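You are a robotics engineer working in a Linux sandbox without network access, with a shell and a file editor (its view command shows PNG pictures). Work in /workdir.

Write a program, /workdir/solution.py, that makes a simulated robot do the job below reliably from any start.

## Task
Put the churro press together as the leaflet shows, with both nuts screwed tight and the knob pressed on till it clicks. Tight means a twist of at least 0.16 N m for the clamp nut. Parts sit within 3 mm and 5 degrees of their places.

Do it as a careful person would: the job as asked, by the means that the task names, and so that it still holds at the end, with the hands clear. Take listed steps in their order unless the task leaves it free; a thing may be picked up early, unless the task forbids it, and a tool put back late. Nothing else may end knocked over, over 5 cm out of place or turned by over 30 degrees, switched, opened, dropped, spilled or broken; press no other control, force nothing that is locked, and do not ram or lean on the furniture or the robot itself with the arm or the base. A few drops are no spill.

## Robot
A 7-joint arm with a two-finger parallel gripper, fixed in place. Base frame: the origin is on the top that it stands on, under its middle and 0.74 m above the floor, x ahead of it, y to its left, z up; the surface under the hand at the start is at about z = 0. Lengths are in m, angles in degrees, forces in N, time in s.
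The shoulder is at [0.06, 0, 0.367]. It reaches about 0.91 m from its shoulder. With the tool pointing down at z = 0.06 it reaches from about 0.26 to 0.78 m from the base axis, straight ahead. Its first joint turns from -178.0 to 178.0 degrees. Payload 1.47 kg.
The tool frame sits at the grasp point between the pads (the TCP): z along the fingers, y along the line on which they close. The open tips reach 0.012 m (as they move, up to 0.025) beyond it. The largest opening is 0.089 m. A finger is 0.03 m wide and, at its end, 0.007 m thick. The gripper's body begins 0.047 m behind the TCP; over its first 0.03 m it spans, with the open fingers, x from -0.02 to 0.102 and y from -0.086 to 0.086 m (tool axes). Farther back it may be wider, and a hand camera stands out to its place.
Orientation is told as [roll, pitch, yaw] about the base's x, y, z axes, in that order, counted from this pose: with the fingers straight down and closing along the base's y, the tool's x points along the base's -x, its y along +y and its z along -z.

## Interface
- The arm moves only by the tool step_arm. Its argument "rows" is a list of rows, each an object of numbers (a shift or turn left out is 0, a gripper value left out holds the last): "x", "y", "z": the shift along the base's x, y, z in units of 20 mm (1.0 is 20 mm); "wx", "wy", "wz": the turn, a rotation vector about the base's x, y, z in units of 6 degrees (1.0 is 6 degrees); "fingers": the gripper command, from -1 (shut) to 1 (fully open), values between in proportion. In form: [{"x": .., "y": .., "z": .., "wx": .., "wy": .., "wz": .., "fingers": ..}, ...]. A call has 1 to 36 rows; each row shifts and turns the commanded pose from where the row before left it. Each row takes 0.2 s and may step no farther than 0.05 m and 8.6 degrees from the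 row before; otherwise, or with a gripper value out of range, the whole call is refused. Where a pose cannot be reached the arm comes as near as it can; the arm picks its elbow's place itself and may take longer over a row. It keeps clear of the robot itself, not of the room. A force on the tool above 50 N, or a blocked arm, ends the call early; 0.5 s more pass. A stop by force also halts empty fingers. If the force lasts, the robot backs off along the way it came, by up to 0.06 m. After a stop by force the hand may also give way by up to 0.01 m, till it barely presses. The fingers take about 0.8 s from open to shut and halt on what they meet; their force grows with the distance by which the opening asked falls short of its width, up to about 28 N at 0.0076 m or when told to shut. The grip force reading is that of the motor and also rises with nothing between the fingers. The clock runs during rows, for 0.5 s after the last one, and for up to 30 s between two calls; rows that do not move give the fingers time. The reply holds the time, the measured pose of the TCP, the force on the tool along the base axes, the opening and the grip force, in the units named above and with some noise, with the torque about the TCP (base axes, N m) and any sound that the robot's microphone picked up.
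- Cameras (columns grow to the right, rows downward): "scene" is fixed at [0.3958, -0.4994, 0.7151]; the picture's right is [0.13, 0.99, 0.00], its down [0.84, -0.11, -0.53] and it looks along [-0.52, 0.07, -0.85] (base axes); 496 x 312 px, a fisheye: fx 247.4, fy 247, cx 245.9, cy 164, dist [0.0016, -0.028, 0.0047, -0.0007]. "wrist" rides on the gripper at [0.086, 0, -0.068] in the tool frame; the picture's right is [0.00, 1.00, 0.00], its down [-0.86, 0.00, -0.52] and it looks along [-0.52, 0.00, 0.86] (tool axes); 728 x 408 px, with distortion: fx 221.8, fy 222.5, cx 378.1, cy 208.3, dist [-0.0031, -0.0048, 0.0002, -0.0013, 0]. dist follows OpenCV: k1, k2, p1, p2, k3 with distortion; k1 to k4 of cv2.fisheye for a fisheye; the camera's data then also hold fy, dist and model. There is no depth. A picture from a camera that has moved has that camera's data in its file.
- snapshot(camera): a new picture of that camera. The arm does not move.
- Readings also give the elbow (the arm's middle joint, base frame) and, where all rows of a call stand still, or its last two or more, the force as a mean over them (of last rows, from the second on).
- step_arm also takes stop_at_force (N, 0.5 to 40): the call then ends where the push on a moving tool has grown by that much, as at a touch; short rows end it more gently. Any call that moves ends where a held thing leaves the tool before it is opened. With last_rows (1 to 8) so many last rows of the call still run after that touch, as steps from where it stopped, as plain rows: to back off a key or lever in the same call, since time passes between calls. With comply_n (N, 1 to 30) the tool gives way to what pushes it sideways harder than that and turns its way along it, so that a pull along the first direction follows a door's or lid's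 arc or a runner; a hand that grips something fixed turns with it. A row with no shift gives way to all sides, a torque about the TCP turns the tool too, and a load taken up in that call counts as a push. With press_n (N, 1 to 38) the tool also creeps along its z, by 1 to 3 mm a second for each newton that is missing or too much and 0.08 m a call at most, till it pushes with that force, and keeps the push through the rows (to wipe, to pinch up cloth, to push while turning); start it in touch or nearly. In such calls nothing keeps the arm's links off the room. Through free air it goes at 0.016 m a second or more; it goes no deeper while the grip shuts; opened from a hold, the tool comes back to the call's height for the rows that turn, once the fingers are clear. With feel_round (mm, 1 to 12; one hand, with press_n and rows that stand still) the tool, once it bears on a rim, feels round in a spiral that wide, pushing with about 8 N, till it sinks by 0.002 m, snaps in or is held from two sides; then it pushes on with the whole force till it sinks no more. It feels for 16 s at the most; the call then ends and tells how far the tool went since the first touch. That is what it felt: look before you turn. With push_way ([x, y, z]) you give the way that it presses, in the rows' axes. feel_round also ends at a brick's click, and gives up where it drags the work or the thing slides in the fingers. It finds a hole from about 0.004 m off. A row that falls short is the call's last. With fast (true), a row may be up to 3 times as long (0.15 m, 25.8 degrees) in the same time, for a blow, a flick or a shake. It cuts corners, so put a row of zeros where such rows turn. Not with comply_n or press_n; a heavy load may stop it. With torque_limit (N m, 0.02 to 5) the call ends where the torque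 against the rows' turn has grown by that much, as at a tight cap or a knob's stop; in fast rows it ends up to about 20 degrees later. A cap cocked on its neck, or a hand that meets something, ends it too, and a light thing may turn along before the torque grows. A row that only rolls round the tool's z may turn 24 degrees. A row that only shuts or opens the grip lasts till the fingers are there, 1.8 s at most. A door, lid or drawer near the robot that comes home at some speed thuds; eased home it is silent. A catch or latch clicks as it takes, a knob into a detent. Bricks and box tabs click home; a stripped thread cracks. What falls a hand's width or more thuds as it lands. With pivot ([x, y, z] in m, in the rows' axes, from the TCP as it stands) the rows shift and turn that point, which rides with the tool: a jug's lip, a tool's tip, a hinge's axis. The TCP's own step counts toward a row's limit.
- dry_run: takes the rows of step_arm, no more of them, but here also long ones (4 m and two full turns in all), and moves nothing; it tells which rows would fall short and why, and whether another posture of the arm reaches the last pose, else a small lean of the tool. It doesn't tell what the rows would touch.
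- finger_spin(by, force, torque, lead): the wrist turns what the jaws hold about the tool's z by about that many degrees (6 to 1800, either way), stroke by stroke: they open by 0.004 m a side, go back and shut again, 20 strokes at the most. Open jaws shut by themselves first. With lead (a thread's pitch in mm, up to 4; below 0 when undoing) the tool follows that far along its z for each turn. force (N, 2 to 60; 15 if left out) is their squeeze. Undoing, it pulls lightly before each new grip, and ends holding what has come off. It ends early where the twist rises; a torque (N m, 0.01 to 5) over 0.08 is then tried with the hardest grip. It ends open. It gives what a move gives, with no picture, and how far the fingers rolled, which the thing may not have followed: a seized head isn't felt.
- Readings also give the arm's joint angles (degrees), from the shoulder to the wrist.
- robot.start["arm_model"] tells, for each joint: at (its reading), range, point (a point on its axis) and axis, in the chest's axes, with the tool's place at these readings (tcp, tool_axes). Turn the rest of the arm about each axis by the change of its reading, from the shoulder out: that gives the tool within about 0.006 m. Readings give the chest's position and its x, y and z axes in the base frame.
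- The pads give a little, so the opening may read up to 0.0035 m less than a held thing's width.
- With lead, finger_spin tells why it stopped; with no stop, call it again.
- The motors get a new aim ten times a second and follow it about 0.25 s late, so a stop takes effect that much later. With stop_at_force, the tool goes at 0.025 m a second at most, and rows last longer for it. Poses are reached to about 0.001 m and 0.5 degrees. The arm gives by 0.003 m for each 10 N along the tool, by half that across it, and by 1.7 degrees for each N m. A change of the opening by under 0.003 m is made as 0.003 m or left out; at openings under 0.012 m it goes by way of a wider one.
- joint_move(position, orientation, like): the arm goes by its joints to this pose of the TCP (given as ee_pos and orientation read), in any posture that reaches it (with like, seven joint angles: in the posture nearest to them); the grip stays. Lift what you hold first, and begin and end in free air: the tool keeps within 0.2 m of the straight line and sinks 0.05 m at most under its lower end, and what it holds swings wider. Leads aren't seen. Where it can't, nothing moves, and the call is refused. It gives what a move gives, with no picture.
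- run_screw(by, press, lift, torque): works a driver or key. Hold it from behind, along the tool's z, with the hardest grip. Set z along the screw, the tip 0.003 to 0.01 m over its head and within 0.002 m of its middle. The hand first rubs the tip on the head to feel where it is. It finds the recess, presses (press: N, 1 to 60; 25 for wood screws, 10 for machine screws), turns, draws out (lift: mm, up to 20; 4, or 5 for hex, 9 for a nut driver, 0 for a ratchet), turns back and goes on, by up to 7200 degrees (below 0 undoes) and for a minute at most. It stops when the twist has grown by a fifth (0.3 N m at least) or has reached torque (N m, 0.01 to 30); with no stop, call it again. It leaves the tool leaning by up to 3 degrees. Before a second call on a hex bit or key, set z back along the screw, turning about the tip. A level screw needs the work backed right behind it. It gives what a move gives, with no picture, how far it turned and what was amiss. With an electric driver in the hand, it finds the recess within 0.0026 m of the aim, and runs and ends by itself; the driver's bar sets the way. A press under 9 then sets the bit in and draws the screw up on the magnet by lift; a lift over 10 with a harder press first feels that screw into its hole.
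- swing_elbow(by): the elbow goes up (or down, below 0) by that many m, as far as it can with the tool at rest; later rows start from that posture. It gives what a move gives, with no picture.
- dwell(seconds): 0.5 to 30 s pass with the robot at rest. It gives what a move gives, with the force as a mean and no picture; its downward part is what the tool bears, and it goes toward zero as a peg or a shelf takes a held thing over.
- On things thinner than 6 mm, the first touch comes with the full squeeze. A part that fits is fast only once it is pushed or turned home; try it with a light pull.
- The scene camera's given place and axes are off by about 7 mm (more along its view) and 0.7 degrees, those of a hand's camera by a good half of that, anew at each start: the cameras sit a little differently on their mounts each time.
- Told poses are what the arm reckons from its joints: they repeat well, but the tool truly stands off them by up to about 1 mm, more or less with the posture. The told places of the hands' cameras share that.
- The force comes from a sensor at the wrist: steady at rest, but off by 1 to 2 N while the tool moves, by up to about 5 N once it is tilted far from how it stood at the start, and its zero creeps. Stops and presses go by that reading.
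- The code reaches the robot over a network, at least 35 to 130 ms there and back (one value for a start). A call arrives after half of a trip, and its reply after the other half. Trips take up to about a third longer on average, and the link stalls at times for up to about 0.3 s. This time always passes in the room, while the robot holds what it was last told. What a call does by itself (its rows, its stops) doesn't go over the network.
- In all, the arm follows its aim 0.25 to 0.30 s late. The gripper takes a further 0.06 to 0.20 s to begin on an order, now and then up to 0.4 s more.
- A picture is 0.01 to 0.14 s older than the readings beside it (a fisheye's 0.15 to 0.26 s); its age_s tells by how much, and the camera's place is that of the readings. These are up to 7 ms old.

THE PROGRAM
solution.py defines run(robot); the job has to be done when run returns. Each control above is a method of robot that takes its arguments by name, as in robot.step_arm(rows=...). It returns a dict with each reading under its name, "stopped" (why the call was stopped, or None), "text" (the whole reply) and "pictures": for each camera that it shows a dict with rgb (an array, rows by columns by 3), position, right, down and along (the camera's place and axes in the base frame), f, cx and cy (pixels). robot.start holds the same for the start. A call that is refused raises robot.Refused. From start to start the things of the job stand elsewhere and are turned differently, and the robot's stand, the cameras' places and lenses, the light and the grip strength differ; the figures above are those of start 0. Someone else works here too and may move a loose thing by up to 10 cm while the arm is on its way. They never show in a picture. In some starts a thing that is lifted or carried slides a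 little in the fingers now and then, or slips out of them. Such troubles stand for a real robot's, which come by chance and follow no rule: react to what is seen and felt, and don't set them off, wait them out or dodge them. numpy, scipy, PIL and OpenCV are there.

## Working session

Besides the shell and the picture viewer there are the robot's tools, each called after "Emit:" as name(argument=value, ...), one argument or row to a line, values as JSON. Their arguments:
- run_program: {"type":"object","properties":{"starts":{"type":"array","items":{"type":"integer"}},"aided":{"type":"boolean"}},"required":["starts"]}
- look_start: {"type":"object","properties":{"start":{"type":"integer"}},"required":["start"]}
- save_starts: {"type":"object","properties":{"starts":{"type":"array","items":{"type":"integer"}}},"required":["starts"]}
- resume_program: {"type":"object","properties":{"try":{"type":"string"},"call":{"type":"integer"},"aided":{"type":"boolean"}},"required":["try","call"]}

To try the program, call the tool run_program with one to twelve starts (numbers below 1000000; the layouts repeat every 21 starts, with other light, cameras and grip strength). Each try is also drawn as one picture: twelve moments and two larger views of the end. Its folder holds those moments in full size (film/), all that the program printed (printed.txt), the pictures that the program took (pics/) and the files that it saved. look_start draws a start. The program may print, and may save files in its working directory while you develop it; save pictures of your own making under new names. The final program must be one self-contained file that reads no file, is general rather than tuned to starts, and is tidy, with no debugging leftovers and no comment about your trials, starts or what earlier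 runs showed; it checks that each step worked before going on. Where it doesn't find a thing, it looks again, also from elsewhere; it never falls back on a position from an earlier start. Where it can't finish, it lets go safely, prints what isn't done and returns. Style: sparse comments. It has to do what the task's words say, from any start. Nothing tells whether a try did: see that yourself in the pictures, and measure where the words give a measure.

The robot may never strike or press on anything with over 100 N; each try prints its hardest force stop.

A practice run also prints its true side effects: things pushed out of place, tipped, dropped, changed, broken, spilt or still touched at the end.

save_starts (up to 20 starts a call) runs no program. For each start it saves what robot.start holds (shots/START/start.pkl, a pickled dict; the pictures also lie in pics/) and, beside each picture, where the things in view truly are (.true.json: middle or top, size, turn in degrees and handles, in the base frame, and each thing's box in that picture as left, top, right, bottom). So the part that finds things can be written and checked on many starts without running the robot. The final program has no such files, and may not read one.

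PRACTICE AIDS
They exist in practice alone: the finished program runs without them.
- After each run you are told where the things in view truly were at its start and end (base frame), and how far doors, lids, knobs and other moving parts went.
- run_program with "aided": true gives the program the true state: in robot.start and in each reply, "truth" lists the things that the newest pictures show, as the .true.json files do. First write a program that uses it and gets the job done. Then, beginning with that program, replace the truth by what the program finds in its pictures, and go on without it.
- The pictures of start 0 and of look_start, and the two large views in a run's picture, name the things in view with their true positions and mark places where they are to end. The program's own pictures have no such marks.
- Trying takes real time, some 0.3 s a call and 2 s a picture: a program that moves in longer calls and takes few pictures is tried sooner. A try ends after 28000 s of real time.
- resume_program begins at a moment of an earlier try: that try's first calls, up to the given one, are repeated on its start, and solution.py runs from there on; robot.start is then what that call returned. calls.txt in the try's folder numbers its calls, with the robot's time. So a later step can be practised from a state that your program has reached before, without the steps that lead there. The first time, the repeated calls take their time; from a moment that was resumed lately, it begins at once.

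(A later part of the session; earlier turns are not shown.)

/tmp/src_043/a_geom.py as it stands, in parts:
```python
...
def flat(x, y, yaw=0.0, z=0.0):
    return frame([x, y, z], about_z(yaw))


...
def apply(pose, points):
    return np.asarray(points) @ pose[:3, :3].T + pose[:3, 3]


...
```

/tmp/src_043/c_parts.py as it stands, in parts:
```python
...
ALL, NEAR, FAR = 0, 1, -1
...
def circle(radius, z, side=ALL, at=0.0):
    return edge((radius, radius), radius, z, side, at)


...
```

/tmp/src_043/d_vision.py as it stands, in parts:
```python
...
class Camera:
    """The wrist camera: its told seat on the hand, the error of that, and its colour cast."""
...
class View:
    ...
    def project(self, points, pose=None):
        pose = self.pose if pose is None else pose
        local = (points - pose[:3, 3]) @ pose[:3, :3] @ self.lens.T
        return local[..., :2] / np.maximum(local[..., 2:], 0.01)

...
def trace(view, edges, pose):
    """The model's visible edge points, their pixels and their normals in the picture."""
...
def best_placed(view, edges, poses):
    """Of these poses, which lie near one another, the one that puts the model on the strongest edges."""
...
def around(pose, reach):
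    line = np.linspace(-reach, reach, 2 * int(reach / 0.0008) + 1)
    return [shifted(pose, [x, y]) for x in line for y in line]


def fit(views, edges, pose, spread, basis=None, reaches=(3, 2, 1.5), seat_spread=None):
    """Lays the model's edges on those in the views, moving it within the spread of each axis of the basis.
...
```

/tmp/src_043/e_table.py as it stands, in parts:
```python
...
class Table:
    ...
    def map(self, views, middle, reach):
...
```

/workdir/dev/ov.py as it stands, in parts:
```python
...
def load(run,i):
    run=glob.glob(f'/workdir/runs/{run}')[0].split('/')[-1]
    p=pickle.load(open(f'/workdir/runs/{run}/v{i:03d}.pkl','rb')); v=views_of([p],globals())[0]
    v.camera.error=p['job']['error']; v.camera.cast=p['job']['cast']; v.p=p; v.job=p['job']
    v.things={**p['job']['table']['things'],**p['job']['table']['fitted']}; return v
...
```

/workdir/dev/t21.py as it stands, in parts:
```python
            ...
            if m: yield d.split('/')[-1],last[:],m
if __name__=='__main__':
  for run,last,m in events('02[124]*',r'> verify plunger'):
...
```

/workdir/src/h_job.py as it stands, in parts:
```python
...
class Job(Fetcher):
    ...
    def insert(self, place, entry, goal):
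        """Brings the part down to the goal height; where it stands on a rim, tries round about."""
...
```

```bash
cd /workdir && ./S '044_*' | cut -c1-260; ./L 044_start240 '> fit_part firstnut\|> fit_part first nut' 150 250 | grep -v '^  fit' | cut -c1-250
```

```text
== 044_start235 12 parts; The churro press is put together.
   feel:plate aside:ring aside:plunger noclose:bar rehover:bar aside:firstnut aside:secondnut
== 044_start236 12 parts; The churro press is put together.
  LOST plate #118  [0.2455, 0.1463, 0.1003] [-6
  LOST barrel #290  [0.2462, -0.3149, 0.2137] [-
   noclose:pan rehover:pan aside:plate search:plate feel:plate search:barrel slid:bar aside:secondnut aside:knob
== 044_start237 11 parts; Stopped: there is no room to take the collar. Not fitted: collar, knob.
  LOST nozzle #142  [0.3187, 0.5403, 0.1233] [0.
  LOST nozzle #222  [0.288, 0.4929, 0.1223] [-0.
  LOST collar #605 thud [0.4812, 0.2005, 0.1317] [-0
   slid:plate search:nozzle rehover:nozzle aside:nozzle search:nozzle rehover:nozzle aside:nozzle aside:ring aside:barrel slid:bar aside:firstnut search:collar
== 044_start238 12 parts; The churro press is put together.
   slid:plate feel:plate feel:plate slid:bar feel:bar slid:bar aside:secondnut
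== 044_start239 12 parts; The churro press is put together.
  LOST barrel #219  [0.3948, -0.4628, 0.1797] [0
  LOST plunger #319  [0.3999, -0.4959, 0.2261] [0
   feel:plate search:barrel aside:plunger search:plunger aside:plunger rehover:plunger aside:plunger rehover:plunger aside:firstnut aside:secondnut aside:knob
== 044_start240 9 parts; Stopped: there is no room to take the first nut. Not fitted: first nut, second nut, collar, knob.
  LOST barrel #286 thud [0.5034, -0.1998, 0.2414] [0
  LOST firstnut #508  [0.7591, -0.3298, 0.0746] [0
  LOST firstnut #749  [0.5634, -0.1901, 0.265] [-0
   noclose:nozzle nolocate:nozzle rehover:nozzle rehover:nozzle aside:nozzle rehover:nozzle aside:nozzle search:barrel aside:barrel aside:plunger aside:bar aside:firstnut search:firstnut aside:firstnut search:firstnut
== 044_start241 12 parts; The churro press is put together.
   aside:plate aside:secondnut
== 044_start242 6 parts; Stopped: there is no room to take the barrel. Not fitted: barrel, plunger, bar, first nut, second nut, collar, knob.
  LOST barrel #222  [0.484, 0.0746, 0.1872] [-0.
   aside:holder search:barrel
== 044_start243 12 parts; The churro press is put together.
  LOST pan #77 thud [0.4605, 0.07, 0.2036] [0.0,
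   noclose:pan rehover:pan aside:holder aside:ring aside:bar aside:firstnut slid:secondnut slid:collar
== 044_start244 12 parts; The churro press is put together.
   noclose:plate rehover:plate feel:plate feel:plate feel:plate feel:plate feel:plate slid:plate aside:ring aside:bar slid:bar aside:secondnut aside:knob
== 044_start245 12 parts; The churro press is put together.
   noclose:nozzle rehover:nozzle rehover:nozzle aside:nozzle rehover:nozzle aside:nozzle slid:plunger slid:bar feel:secondnut
== 044_start246 12 parts; The churro press is put together.
   aside:plate slid:plunger
> fit_part first nut
> take first nut
> hover_over first nut ()
   #496 step_ 14 t 866.0 [0.731, -0.3393, 0.28] [-0.1, 30.0, -160.4] F [-1.0, -0.3, -0.2] M [0.04, -0.13, 0.01] op 0.0596 0.1 
   #497 picture v095
   #498 step_ 1 t 867.5 [0.731, -0.3388, 0.2806] [-0.1, 30.0, -160.4] F [-1.0, -0.4, 0.1] M [0.05, -0.11, 0.02] op 0.0428 0.1 
   #499 step_ 6 6 t 876.3 [0.7312, -0.3391, 0.0837] [-0.1, 30.0, -160.4] F [-0.8, -0.4, 0.1] M [0.06, -0.08, 0.03] op 0.0428 0.2 
   #500 picture v096
> locate (v95 v96) first nut
< locate <762.1 -329.0 0.0 h-0.0 t0.0>
< hover_over (<759.1 -330.1 30.9 h-160.0 t150.0> False)
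> close_on first nut (<759.1 -330.1 30.9 h-160.0 t150.0> False)
   #501 step_ 1 t 877.3 [0.738, -0.3389, 0.0721] [0.1, 30.0, -160.2] F [-0.9, -0.6, 0.4] M [0.06, -0.09, 0.01] op 0.0428 0.0 
   #502 step_ 13 4 t 880.6 [0.7592, -0.3292, 0.0293] [0.1, 29.9, -160.1] F [-1.0, -0.4, 0.0] M [0.05, -0.13, 0.01] op 0.0428 0.1 
   #503 step_ 1 t 881.9 [0.7592, -0.3293, 0.0295] [0.1, 29.9, -160.1] F [-1.0, -0.4, 0.2] M [0.06, -0.13, 0.02] op 0.0304 27.9 
   #504 picture v097
   #505 step_ 5 t 883.7 [0.7591, -0.3298, 0.0748] [0.1, 29.9, -160.1] F [-1.2, -0.4, 0.1] M [0.06, -0.14, 0.02] op 0.0268 1.9 
< close_on True <-12.9 0.6 27.1 h-162.6 t150.2>
> set_down
> spot_for_held 0
< spot_for_held (<607.3 -382.5 29.9 h145.3 t150.2> ((<759.1 -330.1 75.9 h-160.0 t150.0> <759.1 -330.1 100.0 h-160.0 t150.0> <7
   #508 step_ 14 t 884.4 [0.7591, -0.3298, 0.0746] [0.1, 29.9, -160.1] F [-0.8, -0.5, -0.1] M [0.07, -0.1, 0.03] op 0.0188 0.2 ['stop 1: the held thing left the tool']
! set_down Failed the part slipped out of the fingers
! take Failed the part slipped out of the fingers
> mend first nut
   #509 dwell 1 t 886.1 [0.7591, -0.3298, 0.0746] [0.1, 29.9, -160.1] F [-0.7, -0.6, 0.0] M [0.08, -0.09, 0.04] op 0.0188 0.1 
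< mend False
> take first nut
> hover_over first nut ()
> search first nut
   #510 step_ 5 t 887.7 [0.7589, -0.3294, 0.1245] [0.1, 29.9, -160.2] F [-0.5, -0.4, -0.1] M [0.05, -0.07, 0.03] op 0.0188 0.0 
   #511 step_ 13 t 891.0 [0.6433, -0.2749, 0.4203] [0.2, 0.0, -160.2] F [0.0, -0.3, -0.3] M [0.05, -0.01, -0.01] op 0.0188 0.0 
   #512 step_ 1 t 892.7 [0.6434, -0.2749, 0.4201] [0.2, 0.0, -160.2] F [-0.2, -0.4, 0.1] M [0.07, -0.03, 0.0] op 0.0888 0.0 
> survey 14
   #513 step_ 11 t 895.6 [0.2921, -0.263, 0.4203] [-0.2, 0.2, 174.6] F [-0.2, -0.1, 0.3] M [0.01, 0.01, 0.01] op 0.0888 0.0 
   #514 joint t 896.7 [0.2927, -0.2627, 0.4201] [-0.1, 0.1, 174.7] F [-0.2, -0.2, 0.1] M [0.03, -0.02, 0.0] op 0.0888 0.2 
   #515 step_ 3 t 898.1 [0.1939, -0.3009, 0.4203] [0.0, 0.0, 156.0] F [0.0, -0.4, 0.1] M [0.07, 0.01, 0.01] op 0.0888 0.1 
   #516 step_ 2 t 899.1 [0.194, -0.3009, 0.42] [0.1, -0.1, 156.1] F [0.2, -0.4, 0.1] M [0.07, 0.03, 0.0] op 0.0888 0.0 
   #517 picture v098
   #518 step_ 7 t 901.4 [0.3147, -0.2824, 0.4205] [23.4, 23.8, 179.1] F [0.1, 0.2, 0.5] M [0.02, 0.05, 0.0] op 0.0888 0.1 
   #519 step_ 2 t 902.4 [0.3143, -0.2826, 0.4205] [23.4, 23.9, 179.1] F [0.1, 0.1, 0.7] M [0.03, 0.06, 0.0] op 0.0888 0.0 
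   #520 picture v099
   #521 step_ 6 t 904.5 [0.4296, -0.0894, 0.4201] [23.4, 23.9, -146.9] F [-0.1, -0.5, 0.1] M [0.06, 0.0, 0.04] op 0.0888 0.0 
   #522 step_ 3 t 905.8 [0.4362, -0.0529, 0.4203] [23.5, 23.9, -140.9] F [-0.4, -0.4, 0.3] M [0.06, -0.03, 0.05] op 0.0888 0.1 
   #523 picture v100
   #524 step_ 8 t 908.2 [0.3802, 0.0799, 0.4204] [0.2, -0.1, -124.2] F [-0.3, -0.3, 0.2] M [0.05, -0.04, 0.0] op 0.0888 0.0 
   #525 joint t 909.5 [0.3802, 0.0799, 0.4196] [0.1, -0.1, -124.2] F [-0.1, -0.3, 0.3] M [0.05, -0.01, 0.01] op 0.0888 0.0 
   #526 step_ 2 t 910.6 [0.3802, 0.08, 0.42] [0.2, -0.1, -124.2] F [-0.1, -0.3, 0.4] M [0.04, 0.0, 0.01] op 0.0888 0.0 
   #527 picture v101
   #528 step_ 8 t 913.0 [0.3673, 0.2235, 0.4197] [23.3, 23.9, -97.1] F [-0.8, -0.6, -0.3] M [0.1, -0.12, 0.03] op 0.0888 0.0 
   #529 step_ 2 t 914.1 [0.3674, 0.2232, 0.4198] [23.2, 24.0, -97.1] F [-0.8, -0.6, -0.3] M [0.09, -0.12, 0.02] op 0.0888 0.0 
   #530 picture v102
   #531 step_ 6 t 916.1 [0.1878, 0.3581, 0.4202] [23.9, 23.6, -62.8] F [-0.4, -0.8, -0.4] M [0.13, -0.06, 0.0] op 0.0888 0.1 
   #532 joint t 917.3 [0.1886, 0.3577, 0.4197] [23.7, 23.7, -62.9] F [-0.9, -0.6, -0.7] M [0.13, -0.13, -0.03] op 0.0888 0.1 
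   #533 step_ 3 t 918.5 [0.1521, 0.3687, 0.4198] [23.7, 23.7, -57.0] F [-1.1, -0.9, -0.8] M [0.18, -0.15, -0.05] op 0.0888 0.0 
   #534 picture v103
   #535 step_ 7 t 920.8 [0.0362, 0.3296, 0.42] [0.2, 0.1, -43.9] F [0.6, -0.3, 0.5] M [0.07, 0.09, 0.01] op 0.0888 0.0 
   #536 step_ 2 t 921.8 [0.0368, 0.3297, 0.4199] [0.1, 0.0, -43.9] F [0.1, -0.5, 0.3] M [0.07, 0.02, 0.01] op 0.0888 0.1 
   #537 picture v104
< survey (v98 v99 v100 v101 v102 v103 v104)
< search True
   #539 step_ 6 t 925.3 [0.2233, 0.3211, 0.3973] [-0.2, 0.1, -85.6] F [0.1, -0.5, 0.1] M [0.07, 0.02, 0.0] op 0.0888 0.1 
   #540 step_ 6 t 927.2 [0.3897, 0.2089, 0.3749] [-0.2, -0.2, -127.0] F [-0.1, -0.5, 0.3] M [0.07, -0.02, 0.0] op 0.0888 0.1 
   #541 joint t 928.4 [0.3894, 0.209, 0.3748] [0.0, -0.2, -126.9] F [0.0, -0.5, 0.1] M [0.08, 0.01, 0.01] op 0.0888 0.1 
   #542 step_ 6 t 930.2 [0.4805, 0.0111, 0.3521] [-0.1, 0.0, -168.0] F [-0.1, -0.8, 0.4] M [0.11, 0.0, 0.0] op 0.0888 0.0 
   #543 joint t 931.4 [0.4801, 0.0113, 0.3526] [0.0, 0.0, -167.9] F [0.0, -0.4, 0.1] M [0.05, 0.01, 0.0] op 0.0888 0.2 
   #544 step_ 6 t 933.2 [0.4521, -0.2202, 0.3297] [0.0, 0.2, 150.5] F [0.1, -0.5, 0.3] M [0.06, 0.04, 0.0] op 0.0888 0.0 
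   #545 joint t 934.4 [0.4526, -0.2201, 0.3296] [0.1, 0.2, 150.7] F [-0.1, -0.5, 0.4] M [0.07, -0.01, 0.01] op 0.0888 0.1 
   #546 step_ 9 t 937.0 [0.7237, -0.3724, 0.3303] [0.2, 20.0, 150.8] F [0.3, -0.3, 0.8] M [0.05, 0.08, 0.02] op 0.0888 0.1 
   #547 picture v105
   #548 step_ 1 t 938.7 [0.7236, -0.3723, 0.3298] [0.2, 20.0, 150.8] F [0.0, -0.1, 0.6] M [0.04, 0.03, 0.01] op 0.0428 0.1 
   #549 step_ 7 6 t 949.2 [0.7239, -0.3722, 0.086] [0.2, 20.0, 150.8] F [-0.1, -0.1, 0.5] M [0.03, 0.01, 0.02] op 0.0428 0.0 
   #550 picture v106
> locate (v105 v106) first nut
< locate <742.1 -380.7 0.0 h-0.0 t0.0>
< hover_over (<742.0 -380.7 30.3 h150.7 t160.0> False)
> close_on first nut (<742.0 -380.7 30.3 h150.7 t160.0> False)
   #551 step_ 1 t 950.5 [0.7279, -0.3738, 0.0722] [0.2, 19.9, 150.8] F [0.1, -0.1, 0.3] M [0.02, 0.04, 0.01] op 0.0428 0.1 
   #552 step_ 13 4 t 953.7 [0.7427, -0.3805, 0.0302] [-0.2, 20.1, 150.7] F [0.0, -0.3, 0.6] M [0.06, 0.03, 0.02] op 0.0428 0.1 
   #553 step_ 1 t 955.0 [0.7428, -0.3805, 0.0303] [-0.2, 20.1, 150.7] F [-0.1, -0.4, 0.9] M [0.07, 0.03, 0.03] op 0.0316 27.4 
   #554 picture v107
   #555 step_ 5 t 956.8 [0.7425, -0.3799, 0.0745] [-0.2, 20.0, 150.7] F [-0.2, -0.1, 0.1] M [0.04, -0.01, 0.01] op 0.0316 27.8 
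< close_on True <-11.2 0.6 27.8 h152.2 t160.0>
> set_down
> spot_for_held 0
< spot_for_held (<610.0 -384.4 30.0 h144.7 t160.0> ((<742.0 -380.7 75.3 h150.7 t160.0> <742.0 -380.7 100.0 h150.7 t160.0> <742
   #558 step_ 9 t 959.5 [0.6106, -0.384, 0.0997] [-0.1, 19.9, 144.9] F [0.1, -0.1, 0.3] M [0.04, 0.05, 0.01] op 0.03 28.2 
   #559 step_ 2 4 t 962.0 [0.6104, -0.3839, 0.0551] [-0.1, 19.9, 144.9] F [-0.1, 0.0, 0.3] M [0.02, 0.02, 0.0] op 0.03 27.8 
   #560 step_ 7 2 t 964.1 [0.6108, -0.3842, 0.0357] [-0.1, 19.9, 144.9] F [-0.1, -0.1, 0.4] M [0.03, 0.02, 0.02] op 0.03 27.7 
   #561 step_ 13 1.5 t 966.6 [0.6103, -0.3839, 0.0309] [-0.1, 19.9, 144.9] F [0.0, -0.3, 0.9] M [0.06, 0.04, 0.02] op 0.03 28.0 ["stop 9: FORCE"]
   #562 step_ 1 t 967.9 [0.6103, -0.3839, 0.0308] [-0.1, 19.9, 144.9] F [0.0, -0.3, 1.0] M [0.08, 0.05, 0.02] op 0.0428 0.0 
   #563 dwell 0.5 t 969.0 [0.6103, -0.3839, 0.0308] [-0.1, 19.9, 144.9] F [0.0, -0.3, 0.9] M [0.08, 0.05, 0.02] op 0.0428 0.2 
   #564 step_ 4 t 970.6 [0.5935, -0.3721, 0.087] [-0.1, 19.9, 144.9] F [0.0, -0.1, 0.4] M [0.02, 0.02, 0.01] op 0.0428 0.1 
< set_down None
> hover_over first nut ()
   #566 step_ 9 t 973.2 [0.6097, -0.3838, 0.2797] [-0.1, -0.1, 144.8] F [0.0, -0.3, 0.5] M [0.04, 0.0, 0.0] op 0.0428 0.1 
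   #567 picture v108
   #568 step_ 1 t 974.3 [0.6097, -0.3838, 0.2799] [-0.1, -0.1, 144.9] F [-0.1, -0.3, 0.5] M [0.04, -0.01, 0.01] op 0.0428 0.1 
   #569 step_ 6 6 t 982.9 [0.6095, -0.3838, 0.0871] [-0.1, -0.1, 144.9] F [-0.1, -0.7, 0.5] M [0.1, -0.01, 0.01] op 0.0428 0.0 
   #570 picture v109
> locate (v108 v109) first nut
< locate <608.8 -383.5 0.0 h-5.8 t0.0>
< hover_over (<608.8 -383.5 27.7 h145.1 t180.0> True)
> close_on first nut (<608.8 -383.5 27.7 h145.1 t180.0> True)
   #571 step_ 1 t 983.9 [0.6098, -0.3839, 0.0728] [-0.1, 0.0, 144.9] F [0.0, -0.5, 0.4] M [0.08, 0.01, 0.01] op 0.0428 0.0 
   #572 step_ 13 4 t 987.2 [0.6079, -0.3833, 0.0265] [-0.1, -0.1, 144.9] F [-0.1, -0.6, 0.4] M [0.09, 0.0, 0.01] op 0.0428 0.1 
   #573 step_ 1 t 988.4 [0.6078, -0.3834, 0.0266] [-0.1, -0.1, 144.9] F [-0.2, -0.6, 0.7] M [0.07, -0.02, 0.0] op 0.0296 28.2 
   #574 picture v110
   #575 step_ 5 t 990.2 [0.608, -0.3834, 0.0711] [-0.1, -0.1, 144.9] F [0.0, -0.4, -0.2] M [0.06, 0.01, 0.0] op 0.0296 28.0 
< close_on True <0.3 0.6 26.4 h150.6 t179.8>
< take None
> put_in first nut
> turn_for first nut
< turn_for 5.411
   #577 step_ 14 t 994.0 [0.5921, -0.2822, 0.2211] [0.1, 0.1, -171.4] F [-0.1, -0.5, -0.2] M [0.07, 0.01, 0.01] op 0.0296 27.6 
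   #578 step_ 14 t 997.5 [0.5673, -0.2038, 0.3121] [0.1, -0.1, -135.0] F [0.0, -0.4, 0.3] M [0.06, 0.02, 0.0] op 0.0296 27.3 
   #579 joint t 998.6 [0.5682, -0.2044, 0.3126] [0.0, -0.1, -134.5] F [0.0, -0.6, -0.2] M [0.1, 0.01, 0.01] op 0.0296 28.5 
   #580 step_ 3 t 999.9 [0.562, -0.1891, 0.3297] [-0.1, -0.1, -127.2] F [0.0, -0.5, 0.0] M [0.07, 0.0, 0.0] op 0.0296 28.3 
   #581 step_ 2 6 t 1002.1 [0.5617, -0.1894, 0.2964] [-0.1, -0.1, -127.2] F [0.1, -0.4, 0.1] M [0.05, 0.03, 0.01] op 0.0296 28.2 
> check_held
   #582 picture v111
< check_held False <0.3 0.6 26.4 h150.6 t179.8>
   #583 step_ 4 t 1003.7 [0.5623, -0.1894, 0.2828] [-0.1, -0.1, -127.2] F [0.0, -0.4, -0.1] M [0.06, 0.0, 0.0] op 0.0296 27.8 
> lower <562.6 -189.9 232.0 h82.1 t0.0> 0.245 0.2405
   #584 step_ 15 2.5 t 1007.4 [0.5616, -0.1898, 0.2645] [0.4, -0.3, -127.2] F [0.3, -0.6, 0.3] M [0.09, 0.0, 0.01] op 0.0296 27.8 
< lower None <562.3 -190.1 238.1 h82.2 t0.4>
> check_held
   #585 picture v112
< check_held False <0.3 0.6 26.4 h150.6 t179.8>
> screw_down first nut
   #586 finge 600 1.5 15 0.25 t 1039.6 [0.5621, -0.1894, 0.2633] [-0.2, 0.5, -4.0] F [-0.2, -0.6, 0.1] M [0.08, -0.01, 0.0] op 0.0448 0.1 ['fingers rolled: 600.0', 'strokes: 4']
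   #587 step_ 1 t 1041.0 [0.5621, -0.1894, 0.2632] [-0.2, 0.5, -4.0] F [-0.1, -0.6, 0.0] M [0.09, -0.01, 0.0] op 0.0416 0.1 
   #588 step_ 1 6 t 1041.9 [0.561, -0.1897, 0.2619] [0.0, 0.0, -4.0] F [0.0, -0.6, 0.3] M [0.08, 0.01, 0.0] op 0.0416 0.1 
   #589 finge 600 1.5 15 0.25 t 1091.8 [0.5631, -0.1901, 0.2613] [-0.5, 0.5, 115.7] F [-0.3, -0.5, 0.4] M [0.07, -0.03, 0.0] op 0.0448 0.0 ['fingers rolled: 600.0', 'strokes: 5']
   #590 step_ 1 t 1092.7 [0.5631, -0.1902, 0.2612] [-0.5, 0.5, 115.7] F [-0.3, -0.5, 0.4] M [0.07, -0.03, 0.0] op 0.042 0.1 
   #591 step_ 1 6 t 1093.6 [0.5618, -0.1898, 0.2591] [0.0, 0.0, 115.7] F [-0.3, -0.6, 0.1] M [0.09, -0.04, -0.01] op 0.042 0.2 
   #592 finge 600 1.5 15 0.25 t 1133.7 [0.562, -0.1906, 0.2588] [-0.2, -0.4, 55.6] F [0.1, -0.3, 0.2] M [0.05, 0.02, 0.0] op 0.0448 0.0 ['fingers rolled: 600.0', 'strokes: 5']
   #593 step_ 1 t 1135.0 [0.562, -0.1906, 0.2587] [-0.3, -0.4, 55.6] F [0.0, -0.3, 0.3] M [0.05, 0.01, 0.0] op 0.0416 0.1 
   #594 step_ 1 6 t 1135.9 [0.5614, -0.1898, 0.2575] [0.0, 0.1, 55.6] F [0.2, -0.3, 0.2] M [0.04, 0.03, -0.01] op 0.0416 0.0 
   #595 finge 600 1.5 15 0.25 t 1175.0 [0.5627, -0.1897, 0.2578] [0.2, 0.0, -4.7] F [-0.2, -0.2, 0.1] M [0.03, -0.01, 0.0] op 0.0448 0.0 ['fingers rolled: 600.0', 'strokes: 4']
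   #596 step_ 1 t 1176.4 [0.5627, -0.1897, 0.2577] [0.2, 0.1, -4.7] F [-0.1, -0.3, 0.1] M [0.04, 0.0, 0.0] op 0.0416 0.1 
```

```bash
cd /workdir && cat dev/vm.py; ./L 044_start240 '#596 step' 400 220 | grep -v '^  fit' | grep -v 'step_ 1 ' | cut -c1-220 | head -70; python3 - <<'E'
import pickle
for n in (95,96,97,105,106,107,109,110,111,112,113,114):
    d=pickle.load(open(f'runs/044_start240/v{n:03d}.pkl','rb'))
    for t in d['truth']['things'] if isinstance(d['truth'],dict) else d['truth']:
        if 'nut' in t.get('name',''): print(n,t)
E
```

```text
import sys,pickle,cv2,numpy as np,glob
# vm.py out cols scale crop(0/1) run:idx,idx ...
out,cols,sc,crop=sys.argv[1],int(sys.argv[2]),float(sys.argv[3]),int(sys.argv[4]); T=[]
for a in sys.argv[5:]:
    run,idx=a.split(':')
    for i in idx.split(','):
        im=pickle.load(open(f'/workdir/runs/{run}/v{int(i):03d}.pkl','rb'))['rgb'][...,::-1]
        if crop: im=im[60:408,190:550]
        im=cv2.resize(im,None,fx=sc,fy=sc,interpolation=cv2.INTER_CUBIC if sc>1 else cv2.INTER_AREA)
        cv2.putText(im,run+':'+i,(3,12),0,.45,(0,255,255)); T.append(im)
while len(T)%cols: T.append(T[0]*0)
cv2.imwrite(out,np.vstack([np.hstack(T[i:i+cols]) for i in range(0,len(T),cols)]))
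   #598 finge 600 1.5 15 0.25 t 1225.8 [0.5626, -0.1895, 0.2588] [0.1, 0.2, 115.3] F [0.2, -0.3, 0.2] M [0.05, 0.03, 0.0] op 0.0448 0.0 ['fingers rolled: 600.0', 'strokes: 5']
   #601 finge 600 1.5 15 0.25 t 1268.1 [0.5623, -0.1891, 0.2572] [-0.2, 0.0, 54.8] F [0.1, -0.1, 0.2] M [0.02, 0.02, 0.0] op 0.0448 0.1 ['fingers rolled: 600.0', 'strokes: 5']
   #604 finge 600 1.5 15 0.25 t 1309.5 [0.5615, -0.19, 0.2574] [-0.1, 0.0, -5.2] F [-0.1, -0.4, 0.0] M [0.07, 0.0, 0.0] op 0.0448 0.1 ['fingers rolled: 600.0', 'strokes: 4']
   #607 finge 600 1.5 15 0.25 t 1360.4 [0.5628, -0.1887, 0.2583] [-0.7, 1.0, 114.7] F [0.1, -0.3, 0.1] M [0.05, 0.03, -0.01] op 0.0448 0.2 ['fingers rolled: 600.0', 'strokes: 5']
   #610 finge 600 1.5 15 0.25 t 1402.6 [0.5629, -0.1901, 0.2575] [-0.3, 0.0, 54.4] F [0.0, -0.3, 0.1] M [0.05, 0.02, -0.01] op 0.0448 0.1 ['fingers rolled: 600.0', 'strokes: 5']
   #613 finge 600 1.5 15 0.25 t 1444.0 [0.5631, -0.1902, 0.2572] [-0.1, -0.5, -5.6] F [0.0, -0.5, 0.2] M [0.07, 0.02, -0.01] op 0.0448 0.0 ['fingers rolled: 600.0', 'strokes: 4']
   #616 finge 600 1.5 15 0.25 t 1494.5 [0.5628, -0.1904, 0.2573] [0.4, 0.1, 114.4] F [0.0, -0.8, 0.2] M [0.13, 0.01, 0.0] op 0.0448 0.0 ['fingers rolled: 600.0', 'strokes: 5']
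   #619 finge 600 1.5 15 0.25 t 1536.8 [0.5632, -0.1898, 0.2566] [0.3, -0.2, 54.1] F [-0.2, -0.4, 0.3] M [0.08, -0.01, -0.01] op 0.0448 0.0 ['fingers rolled: 600.0', 'strokes: 5']
! screw_down Failed the first nut does not screw down
! put_in Failed the first nut does not screw down
> mend first nut
   #622 dwell 1 t 1540.7 [0.5621, -0.1892, 0.2586] [-0.2, 0.1, 54.1] F [-0.1, -0.5, 0.1] M [0.09, -0.01, -0.01] op 0.042 0.0 
> regrip first nut
   #624 step_ 3 t 1542.8 [0.5631, -0.1899, 0.2664] [-0.2, 0.1, 54.1] F [-0.3, -0.4, 0.2] M [0.07, -0.02, -0.01] op 0.042 0.0 
   #625 step_ 2 4 t 1543.9 [0.5627, -0.1898, 0.263] [-0.2, 0.1, 54.1] F [-0.2, -0.4, 0.3] M [0.07, -0.02, -0.01] op 0.042 0.0 
< regrip True
> screw_down first nut
   #627 finge 600 1.5 15 0.25 t 1584.0 [0.5623, -0.1903, 0.2626] [0.2, -0.2, -5.8] F [-0.2, -0.6, 0.4] M [0.1, -0.01, -0.01] op 0.0448 0.0 ['fingers rolled: 600.0', 'strokes: 4']
   #630 finge 600 1.5 15 0.25 t 1636.2 [0.5625, -0.189, 0.2606] [0.3, 0.7, 113.7] F [-0.1, -0.5, 0.3] M [0.1, 0.01, -0.02] op 0.0448 0.0 ['fingers rolled: 600.0', 'strokes: 5']
   #633 finge 600 1.5 15 0.25 t 1679.9 [0.5622, -0.1896, 0.259] [-0.2, -0.2, 53.5] F [-0.2, -0.8, 0.5] M [0.14, 0.0, -0.01] op 0.0448 0.0 ['fingers rolled: 600.0', 'strokes: 5']
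   #636 finge 600 1.5 15 0.25 t 1721.4 [0.5625, -0.1901, 0.2582] [0.2, -0.7, -6.9] F [0.1, -0.8, 0.4] M [0.15, 0.04, -0.01] op 0.0448 0.0 ['fingers rolled: 600.0', 'strokes: 4']
   #639 finge 600 1.5 15 0.25 t 1771.9 [0.5621, -0.1901, 0.2596] [0.5, -0.9, 112.8] F [-0.1, -0.4, 0.5] M [0.09, 0.0, -0.01] op 0.0448 0.0 ['fingers rolled: 600.0', 'strokes: 5']
   #642 finge 600 1.5 15 0.25 t 1814.2 [0.5627, -0.19, 0.2586] [-0.4, -0.1, 52.8] F [0.0, -0.6, 0.5] M [0.12, 0.02, -0.01] op 0.0448 0.1 ['fingers rolled: 600.0', 'strokes: 5']
   #645 finge 600 1.5 15 0.25 t 1856.6 [0.5622, -0.1897, 0.2589] [-0.1, -0.2, -7.3] F [0.1, -0.5, 0.4] M [0.11, 0.04, -0.01] op 0.0448 0.1 ['fingers rolled: 600.0', 'strokes: 4']
   #648 finge 600 1.5 15 0.25 t 1908.9 [0.5627, -0.1904, 0.259] [0.4, -0.5, 112.2] F [-0.1, -0.7, 0.6] M [0.13, 0.01, -0.01] op 0.0448 0.0 ['fingers rolled: 600.0', 'strokes: 5']
   #651 finge 600 1.5 15 0.25 t 1951.8 [0.5631, -0.1898, 0.2607] [0.1, 0.4, 53.3] F [-0.1, -0.7, 0.5] M [0.13, 0.01, -0.01] op 0.0448 0.2 ['fingers rolled: 600.0', 'strokes: 5']
   #654 finge 600 1.5 15 0.25 t 1993.2 [0.5617, -0.1896, 0.2594] [-0.4, -0.1, -6.8] F [-0.1, -0.7, 0.6] M [0.13, 0.01, 0.0] op 0.0448 0.1 ['fingers rolled: 600.0', 'strokes: 4']
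   #657 finge 600 1.5 15 0.25 t 2044.8 [0.5635, -0.1899, 0.2591] [-0.3, -0.3, 113.2] F [-0.3, -0.5, 0.6] M [0.11, -0.02, -0.01] op 0.0448 0.1 ['fingers rolled: 600.0', 'strokes: 5']
   #660 finge 600 1.5 15 0.25 t 2087.0 [0.5634, -0.1898, 0.2579] [0.2, -0.2, 52.8] F [-0.2, -0.4, 0.8] M [0.09, 0.0, -0.01] op 0.0448 0.1 ['fingers rolled: 600.0', 'strokes: 5']
! screw_down Failed the first nut does not screw down
! mend Failed the first nut does not screw down
> mend first nut
   #663 dwell 1 t 2090.9 [0.5622, -0.1902, 0.2589] [-0.2, 0.0, 52.9] F [-0.1, -0.7, 0.7] M [0.13, 0.01, 0.0] op 0.042 0.0 
> regrip first nut
   #665 step_ 2 t 2092.8 [0.5625, -0.1904, 0.2674] [-0.3, 0.0, 52.9] F [-0.1, -0.5, 0.7] M [0.1, 0.01, -0.01] op 0.042 0.0 
   #666 step_ 2 4 t 2093.9 [0.5622, -0.1902, 0.2637] [-0.2, 0.0, 52.9] F [-0.1, -0.5, 0.9] M [0.1, 0.01, -0.01] op 0.0416 0.0 
< regrip True
> screw_down first nut
   #668 finge 600 1.5 15 0.25 t 2134.0 [0.5626, -0.1901, 0.264] [0.2, -0.2, -7.7] F [-0.1, -0.4, 0.7] M [0.08, 0.01, -0.01] op 0.0448 0.0 ['fingers rolled: 600.0', 'strokes: 4']
   #671 finge 600 1.5 15 0.25 t 2185.9 [0.5633, -0.1899, 0.2599] [0.7, 0.3, 114.2] F [0.1, -0.7, 1.0] M [0.12, 0.04, 0.0] op 0.0448 0.1 ['fingers rolled: 600.0', 'strokes: 5']
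   #674 finge 600 1.5 15 0.25 t 2228.2 [0.563, -0.1893, 0.2586] [-0.3, 0.1, 53.8] F [-0.1, -0.7, 0.9] M [0.13, 0.01, -0.01] op 0.0448 0.2 ['fingers rolled: 600.0', 'strokes: 5']
   #677 finge 600 1.5 15 0.25 t 2270.5 [0.5626, -0.19, 0.2593] [0.0, -0.1, -5.9] F [-0.2, -0.7, 0.8] M [0.13, -0.01, 0.0] op 0.0448 0.1 ['fingers rolled: 600.0', 'strokes: 4']
   #680 finge 600 1.5 15 0.25 t 2322.4 [0.5616, -0.1894, 0.2588] [-0.6, -0.6, 113.9] F [0.0, -0.7, 0.9] M [0.14, 0.03, -0.01] op 0.0448 0.0 ['fingers rolled: 600.0', 'strokes: 5']
   #683 finge 600 1.5 15 0.25 t 2365.5 [0.5624, -0.1906, 0.2592] [0.7, 0.0, 53.8] F [-0.1, -0.8, 1.0] M [0.15, 0.02, -0.01] op 0.0448 0.1 ['fingers rolled: 600.0', 'strokes: 5']
   #686 finge 600 1.5 15 0.25 t 2408.0 [0.5618, -0.1902, 0.2578] [0.4, -0.3, -6.2] F [-0.3, -0.7, 1.1] M [0.12, -0.02, -0.01] op 0.0448 0.0 ['fingers rolled: 600.0', 'strokes: 4']
   #689 finge 600 1.5 15 0.25 t 2459.7 [0.5622, -0.1897, 0.2594] [0.1, 0.2, 113.6] F [-0.3, -0.6, 1.0] M [0.11, -0.03, -0.01] op 0.0448 0.0 ['fingers rolled: 600.0', 'strokes: 5']
   #692 finge 600 1.5 15 0.25 t 2503.2 [0.5629, -0.1897, 0.2584] [0.3, -0.2, 54.2] F [-0.4, -0.6, 0.8] M [0.11, -0.03, -0.01] op 0.0448 0.0 ['fingers rolled: 600.0', 'strokes: 5']
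   #695 finge 600 1.5 15 0.25 t 2545.7 [0.5628, -0.1893, 0.2588] [-0.3, 0.1, -5.7] F [-0.4, -0.4, 0.8] M [0.09, -0.03, -0.01] op 0.0448 0.0 ['fingers rolled: 600.0', 'strokes: 4']
   #698 finge 600 1.5 15 0.25 t 2597.3 [0.5627, -0.1902, 0.259] [0.3, -0.6, 113.9] F [-0.1, -0.6, 0.8] M [0.11, 0.01, -0.01] op 0.0448 0.0 ['fingers rolled: 600.0', 'strokes: 5']
   #701 finge 600 1.5 15 0.25 t 2639.5 [0.5623, -0.1904, 0.258] [-0.1, -0.5, 53.6] F [-0.2, -0.4, 0.7] M [0.08, 0.0, -0.01] op 0.0448 0.0 ['fingers rolled: 600.0', 'strokes: 5']
! screw_down Failed the first nut does not screw down
! mend Failed the first nut does not screw down
> mend first nut
   #704 dwell 1 t 2643.4 [0.5622, -0.1899, 0.2591] [0.1, -0.1, 53.6] F [0.0, -0.5, 0.6] M [0.1, 0.02, -0.01] op 0.042 0.0 
> regrip first nut
   #706 step_ 2 t 2645.4 [0.5625, -0.19, 0.2668] [0.1, -0.1, 53.6] F [-0.2, -0.4, 0.7] M [0.09, 0.0, -0.01] op 0.042 0.0 
   #707 step_ 2 4 t 2646.4 [0.562, -0.1899, 0.2637] [0.1, -0.1, 53.6] F [-0.2, -0.6, 0.8] M [0.11, -0.01, -0.01] op 0.0416 0.0 
< regrip True
> screw_down first nut
   #709 finge 600 1.5 15 0.25 t 2686.5 [0.5623, -0.1904, 0.2629] [0.1, -0.3, -6.8] F [-0.2, -0.5, 1.0] M [0.1, 0.0, -0.01] op 0.0448 0.0 ['fingers rolled: 600.0', 'strokes: 4']
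   #712 finge 600 1.5 15 0.25 t 2738.5 [0.5623, -0.1899, 0.2595] [0.4, 0.2, 113.0] F [-0.1, -0.5, 0.9] M [0.11, 0.01, -0.02] op 0.0448 0.1 ['fingers rolled: 600.0', 'strokes: 5']
   #715 finge 600 1.5 15 0.25 t 2781.9 [0.5622, -0.1902, 0.2588] [-0.3, 0.2, 52.3] F [-0.1, -0.5, 0.9] M [0.1, 0.01, -0.02] op 0.0448 0.1 ['fingers rolled: 600.0', 'strokes: 5']
   #718 finge 600 1.5 15 0.25 t 2824.2 [0.5635, -0.1891, 0.259] [-0.1, -0.2, -7.7] F [0.0, -0.3, 0.9] M [0.07, 0.03, -0.01] op 0.0448 0.1 ['fingers rolled: 600.0', 'strokes: 4']
   #721 finge 600 1.5 15 0.25 t 2875.8 [0.5619, -0.1899, 0.2608] [0.0, -0.3, 114.2] F [-0.1, -0.3, 0.9] M [0.07, 0.0, -0.02] op 0.0448 0.0 ['fingers rolled: 600.0', 'strokes: 5']
   #724 finge 600 1.5 15 0.25 t 2919.3 [0.5622, -0.1895, 0.2611] [0.1, -0.2, 53.9] F [0.1, -0.3, 0.8] M [0.07, 0.03, -0.02] op 0.0448 0.1 ['fingers rolled: 600.0', 'strokes: 5']
   #727 finge 600 1.5 15 0.25 t 2961.0 [0.5622, -0.1893, 0.2624] [0.0, -0.4, -6.3] F [-0.1, -0.1, 0.9] M [0.04, 0.0, -0.02] op 0.0448 0.0 ['fingers rolled: 600.0', 'strokes: 4']
   #730 finge 600 1.5 15 0.25 t 3013.0 [0.5631, -0.1886, 0.262] [0.2, -0.3, 113.3] F [0.0, -0.3, 0.8] M [0.07, 0.01, -0.02] op 0.0448 0.0 ['fingers rolled: 600.0', 'strokes: 5']
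   #733 finge 600 1.5 15 0.25 t 3055.2 [0.5616, -0.1899, 0.2626] [0.0, 0.0, 52.8] F [0.0, -0.1, 1.0] M [0.05, 0.01, -0.02] op 0.0448 0.0 ['fingers rolled: 600.0', 'strokes: 5']
   #736 finge 600 1.5 15 0.25 t 3097.5 [0.563, -0.1891, 0.2636] [0.0, -0.3, -7.7] F [-0.1, -0.2, 0.8] M [0.05, 0.0, -0.02] op 0.0444 0.0 ['fingers rolled: 600.0', 'strokes: 4']
   #738 step_ 2 6 t 3099.4 [0.5622, -0.1904, 0.2591] [0.0, -0.3, -7.7] F [0.0, -0.2, 0.8] M [0.06, 0.01, -0.02] op 0.0444 0.0 
95 {'name': 'clamp nut', 'centre': [0.415, 0.224, 0.008], 'size': [0.032, 0.032, 0.015], 'yaw': 118.0, 'tilt': 0, 'foot_top_z': [0.0, 0.015]}
95 {'name': 'clamp nut', 'centre': [0.762, -0.329, 0.008], 'size': [0.032, 0.032, 0.015], 'yaw': -53.0, 'tilt': 0, 'foot_top_z': [0.0, 0.015]}
96 {'name': 'clamp nut', 'centre': [0.415, 0.224, 0.008], 'size': [0.032, 0.032, 0.015], 'yaw': 118.0, 'tilt': 0, 'foot_top_z': [0.0, 0.015]}
96 {'name': 'clamp nut', 'centre': [0.762, -0.329, 0.008], 'size': [0.032, 0.032, 0.015], 'yaw': -53.0, 'tilt': 0, 'foot_top_z': [0.0, 0.015]}
97 {'name': 'clamp nut', 'centre': [0.415, 0.224, 0.008], 'size': [0.032, 0.032, 0.015], 'yaw': 118.0, 'tilt': 0, 'foot_top_z': [0.0, 0.015]}
97 {'name': 'clamp nut', 'centre': [0.762, -0.329, 0.008], 'size': [0.032, 0.032, 0.015], 'yaw': -53.0, 'tilt': 0, 'foot_top_z': [0.0, 0.015]}
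105 {'name': 'clamp nut', 'centre': [0.415, 0.224, 0.008], 'size': [0.032, 0.032, 0.015], 'yaw': 118.0, 'tilt': 0, 'foot_top_z': [0.0, 0.015]}
105 {'name': 'clamp nut', 'centre': [0.742, -0.381, 0.008], 'size': [0.032, 0.032, 0.015], 'yaw': 7.0, 'tilt': 180, 'foot_top_z': [0.0, 0.015]}
106 {'name': 'clamp nut', 'centre': [0.415, 0.224, 0.008], 'size': [0.032, 0.032, 0.015], 'yaw': 118.0, 'tilt': 0, 'foot_top_z': [0.0, 0.015]}
106 {'name': 'clamp nut', 'centre': [0.742, -0.381, 0.008], 'size': [0.032, 0.032, 0.015], 'yaw': 7.0, 'tilt': 180, 'foot_top_z': [0.0, 0.015]}
107 {'name': 'clamp nut', 'centre': [0.415, 0.224, 0.008], 'size': [0.032, 0.032, 0.015], 'yaw': 118.0, 'tilt': 0, 'foot_top_z': [0.0, 0.015]}
107 {'name': 'clamp nut', 'centre': [0.742, -0.38, 0.008], 'size': [0.032, 0.032, 0.015], 'yaw': 6.0, 'tilt': 180, 'foot_top_z': [0.0, 0.015]}
109 {'name': 'clamp nut', 'centre': [0.415, 0.224, 0.008], 'size': [0.032, 0.032, 0.015], 'yaw': 118.0, 'tilt': 0, 'foot_top_z': [0.0, 0.015]}
109 {'name': 'clamp nut', 'centre': [0.608, -0.383, 0.008], 'size': [0.032, 0.032, 0.015], 'yaw': -14.0, 'tilt': 180, 'foot_top_z': [0.0, 0.015]}
110 {'name': 'clamp nut', 'centre': [0.415, 0.224, 0.008], 'size': [0.032, 0.032, 0.015], 'yaw': 118.0, 'tilt': 0, 'foot_top_z': [0.0, 0.015]}
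110 {'name': 'clamp nut', 'centre': [0.608, -0.384, 0.008], 'size': [0.032, 0.032, 0.015], 'yaw': -14.0, 'tilt': 180, 'foot_top_z': [0.0, 0.015]}
111 {'name': 'clamp nut', 'centre': [0.415, 0.224, 0.008], 'size': [0.032, 0.032, 0.015], 'yaw': 118.0, 'tilt': 0, 'foot_top_z': [0.0, 0.015]}
111 {'name': 'clamp nut', 'centre': [0.562, -0.189, 0.277], 'size': [0.032, 0.032, 0.015], 'yaw': 74.0, 'tilt': 180, 'foot_top_z': [0.27, 0.285]}
112 {'name': 'clamp nut', 'centre': [0.415, 0.224, 0.008], 'size': [0.032, 0.032, 0.015], 'yaw': 118.0, 'tilt': 0, 'foot_top_z': [0.0, 0.015]}
112 {'name': 'clamp nut', 'centre': [0.562, -0.19, 0.245], 'size': [0.032, 0.032, 0.015], 'yaw': 74.0, 'tilt': 179, 'foot_top_z': [0.237, 0.253]}
113 {'name': 'clamp nut', 'centre': [0.415, 0.224, 0.008], 'size': [0.032, 0.032, 0.015], 'yaw': 118.0, 'tilt': 0, 'foot_top_z': [0.0, 0.015]}
113 {'name': 'clamp nut', 'centre': [0.562, -0.19, 0.236], 'size': [0.032, 0.032, 0.015], 'yaw': 79.0, 'tilt': 177, 'foot_top_z': [0.228, 0.245]}
114 {'name': 'clamp nut', 'centre': [0.415, 0.224, 0.008], 'size': [0.032, 0.032, 0.015], 'yaw': 118.0, 'tilt': 0, 'foot_top_z': [0.0, 0.015]}
114 {'name': 'clamp nut', 'centre': [0.562, -0.19, 0.236], 'size': [0.032, 0.032, 0.015], 'yaw': 79.0, 'tilt': 177, 'foot_top_z': [0.228, 0.245]}
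```

```bash
cd /workdir && cat > dev/crop.py <<'E'
import sys,pickle,cv2,numpy as np
sys.path.insert(0,'/workdir')
import importlib.util
src=''.join(open(f).read() for f in sorted(__import__('glob').glob('/workdir/src/[a-z]_*.py')))
exec(src)
def load(run,i):
    d=pickle.load(open(f'/workdir/runs/{run}/v{int(i):03d}.pkl','rb'))
    cam=Camera(d['job']['seat']); cam.error=d['job']['error']; cam.cast=d['job']['cast']
    return d,View(d,d['state']['opening'],cam)
def things(d):
    t=d['truth']; return t['things'] if isinstance(t,dict) else t
if __name__=='__main__':
    out,name,cols,half=sys.argv[1],sys.argv[2],int(sys.argv[3]),int(sys.argv[4]); T=[]
    for a in sys.argv[5:]:
        run,idx=a.split(':')
        for i in idx.split(','):
            d,v=load(run,i)
            c=min([np.array(t['centre']) for t in things(d) if name in t['name']],key=lambda c:np.linalg.norm(c-v.hand[:3,3]))
            p=v.project(c)
            im=cv2.getRectSubPix(v.rgb,(2*half,2*half),tuple(map(float,p)))[...,::-1]
            im=cv2.resize(im,(240,240),interpolation=cv2.INTER_CUBIC)
            im=np.uint8(255*(im/255.)**0.7)
            cv2.putText(im,run[-8:]+':'+i,(3,12),0,.45,(0,255,255)); T.append(im)
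    while len(T)%cols: T.append(T[0]*0)
    cv2.imwrite(out,np.vstack([np.hstack(T[i:i+cols]) for i in range(0,len(T),cols)]))
E
python3 dev/crop.py /tmp/a.png nut 5 40 044_start240:95,96,97,105,106,107,109,110,111,112; grep -n 'locate (v.*nut' runs/044_start24[1345]/log.txt | head
```

```text
runs/044_start241/log.txt:584:> locate (v61 v62) first nut
runs/044_start241/log.txt:672:> locate (v69 v70) second nut
runs/044_start241/log.txt:708:> locate (v72 v73) second nut
runs/044_start243/log.txt:653:> locate (v69 v70) first nut
runs/044_start243/log.txt:688:> locate (v72 v73) first nut
runs/044_start243/log.txt:762:> locate (v78 v79) second nut
runs/044_start244/log.txt:733:> locate (v82 v83) first nut
runs/044_start244/log.txt:803:> locate (v88 v89) second nut
runs/044_start244/log.txt:836:> locate (v91 v92) second nut
runs/044_start245/log.txt:707:> locate (v72 v73) first nut
```

View /tmp/a.png

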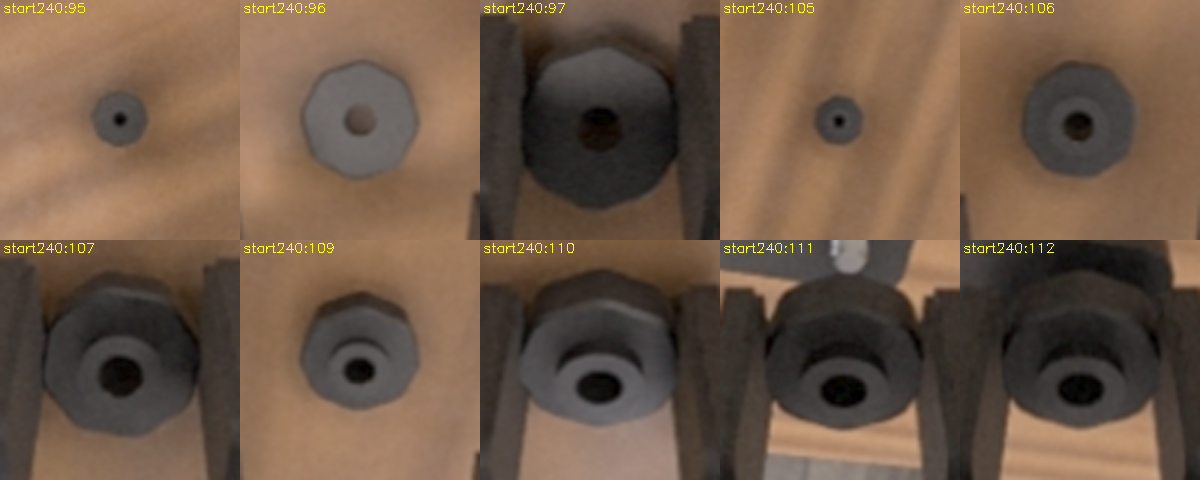

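```bash
cd /workdir && python3 dev/crop.py /tmp/a.png nut 5 40 044_start241:62,63,64,70,71,73,74 044_start243:70,71,73,74,79,80 044_start244:83,84; python3 - <<'E'
import pickle,glob
print(pickle.load(open('/workdir/runs/044_start240/v110.pkl','rb'))['truth'][:3])
E
```

```text
[{'name': 'press stand', 'centre': [0.51, -0.132, 0.122], 'size': [0.22, 0.13, 0.245], 'yaw': -48.0, 'tilt': 0, 'foot_top_z': [0.0, 0.245]}, {'name': 'drip pan', 'centre': [0.511, -0.133, 0.024], 'size': [0.09, 0.056, 0.018], 'yaw': 132.0, 'tilt': 0, 'foot_top_z': [0.015, 0.033]}, {'name': 'bridge plate', 'centre': [0.51, -0.133, 0.081], 'size': [0.188, 0.054, 0.012], 'yaw': -48.0, 'tilt': 0, 'foot_top_z': [0.075, 0.087]}]
```

View /tmp/a.png

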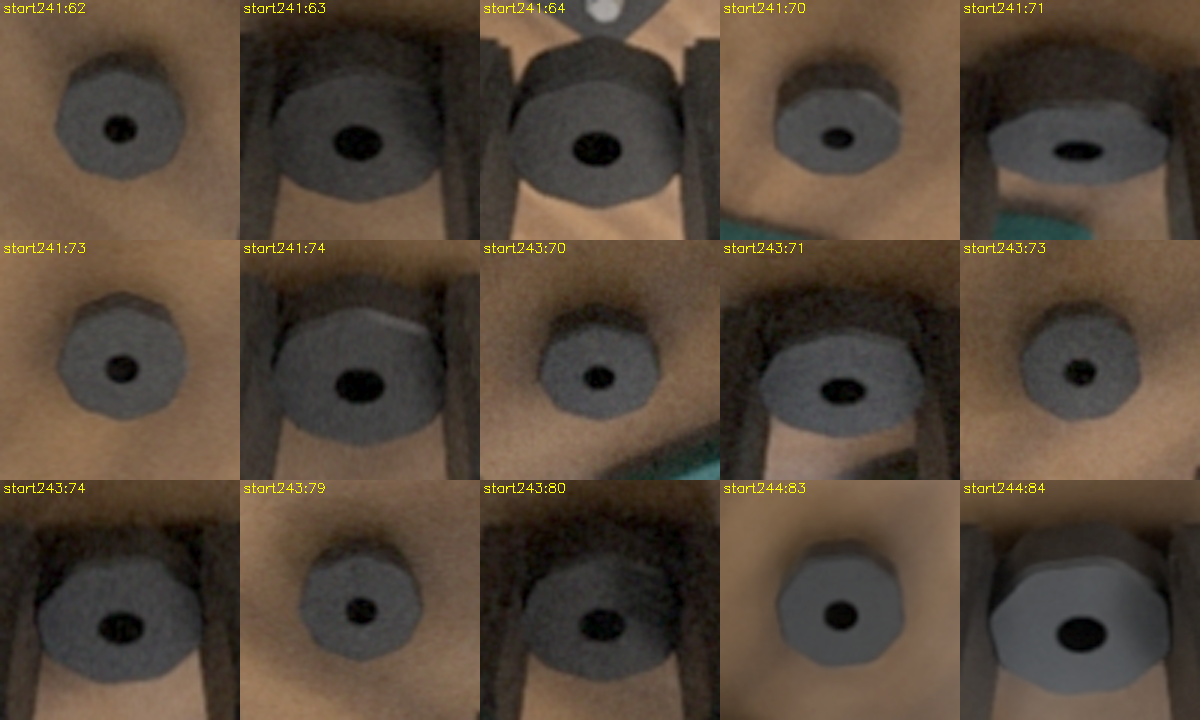

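```bash
cd /workdir && cat > /tmp/ov.py <<'E'
import sys; sys.path.insert(0,'/workdir/dev')
from crop import *
T=[]
def tile(run,i,flip):
    d,v=load(run,i)
    t=min([t for t in things(d) if 'nut' in t['name']],key=lambda t:np.linalg.norm(np.array(t['centre'])-v.hand[:3,3]))
    pose=flat(*t['centre'][:2],0,t['foot_top_z'][0])
    hole=circle(0.0042,0.015)
    pose,_=fit([v],np.vstack([hole]*3),best_placed(v,hole,around(pose,0.002)),[0.002,0.002,0,0,0,0])
    p=v.project(apply(pose,[0,0,0.008])); h=36;S=5
    im=cv2.getRectSubPix(v.rgb,(2*h,2*h),tuple(map(float,p)))[...,::-1]
    im=np.uint8(255*(cv2.resize(im,None,fx=S,fy=S,interpolation=cv2.INTER_CUBIC)/255.)**0.6)
    E=[(circle(0.0152,0.015),(0,255,0)),(circle(0.015,0,NEAR),(0,0,255)),(circle(0.0152,0.004,NEAR),(255,255,0)),(hole,(0,255,0))] if not flip else [(circle(0.0152,0.011),(0,255,0)),(circle(0.015,0,NEAR),(0,0,255)),(circle(0.008,0.015),(255,255,0)),(circle(0.008,0.011,NEAR),(255,0,255)),(hole,(0,255,0))]
    for e,c in E:
        for q in trace(v,e,pose)[1]:
            q=(q-p+h-0.5+0.5)*S-0.5
            cv2.circle(im,tuple(np.int32(q.round())),1,c,-1)
    T.append(im)
for r,i in (('044_start241',64),('044_start241',70),('044_start241',71),('044_start244',84)): tile(r,i,0)
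for i in (107,109,110,111): tile('044_start240',i,1)
cv2.imwrite('/tmp/a.png',np.vstack([np.hstack(T[:4]),np.hstack(T[4:])]))
E
python3 /tmp/ov.py
```

```text
(no output)
```

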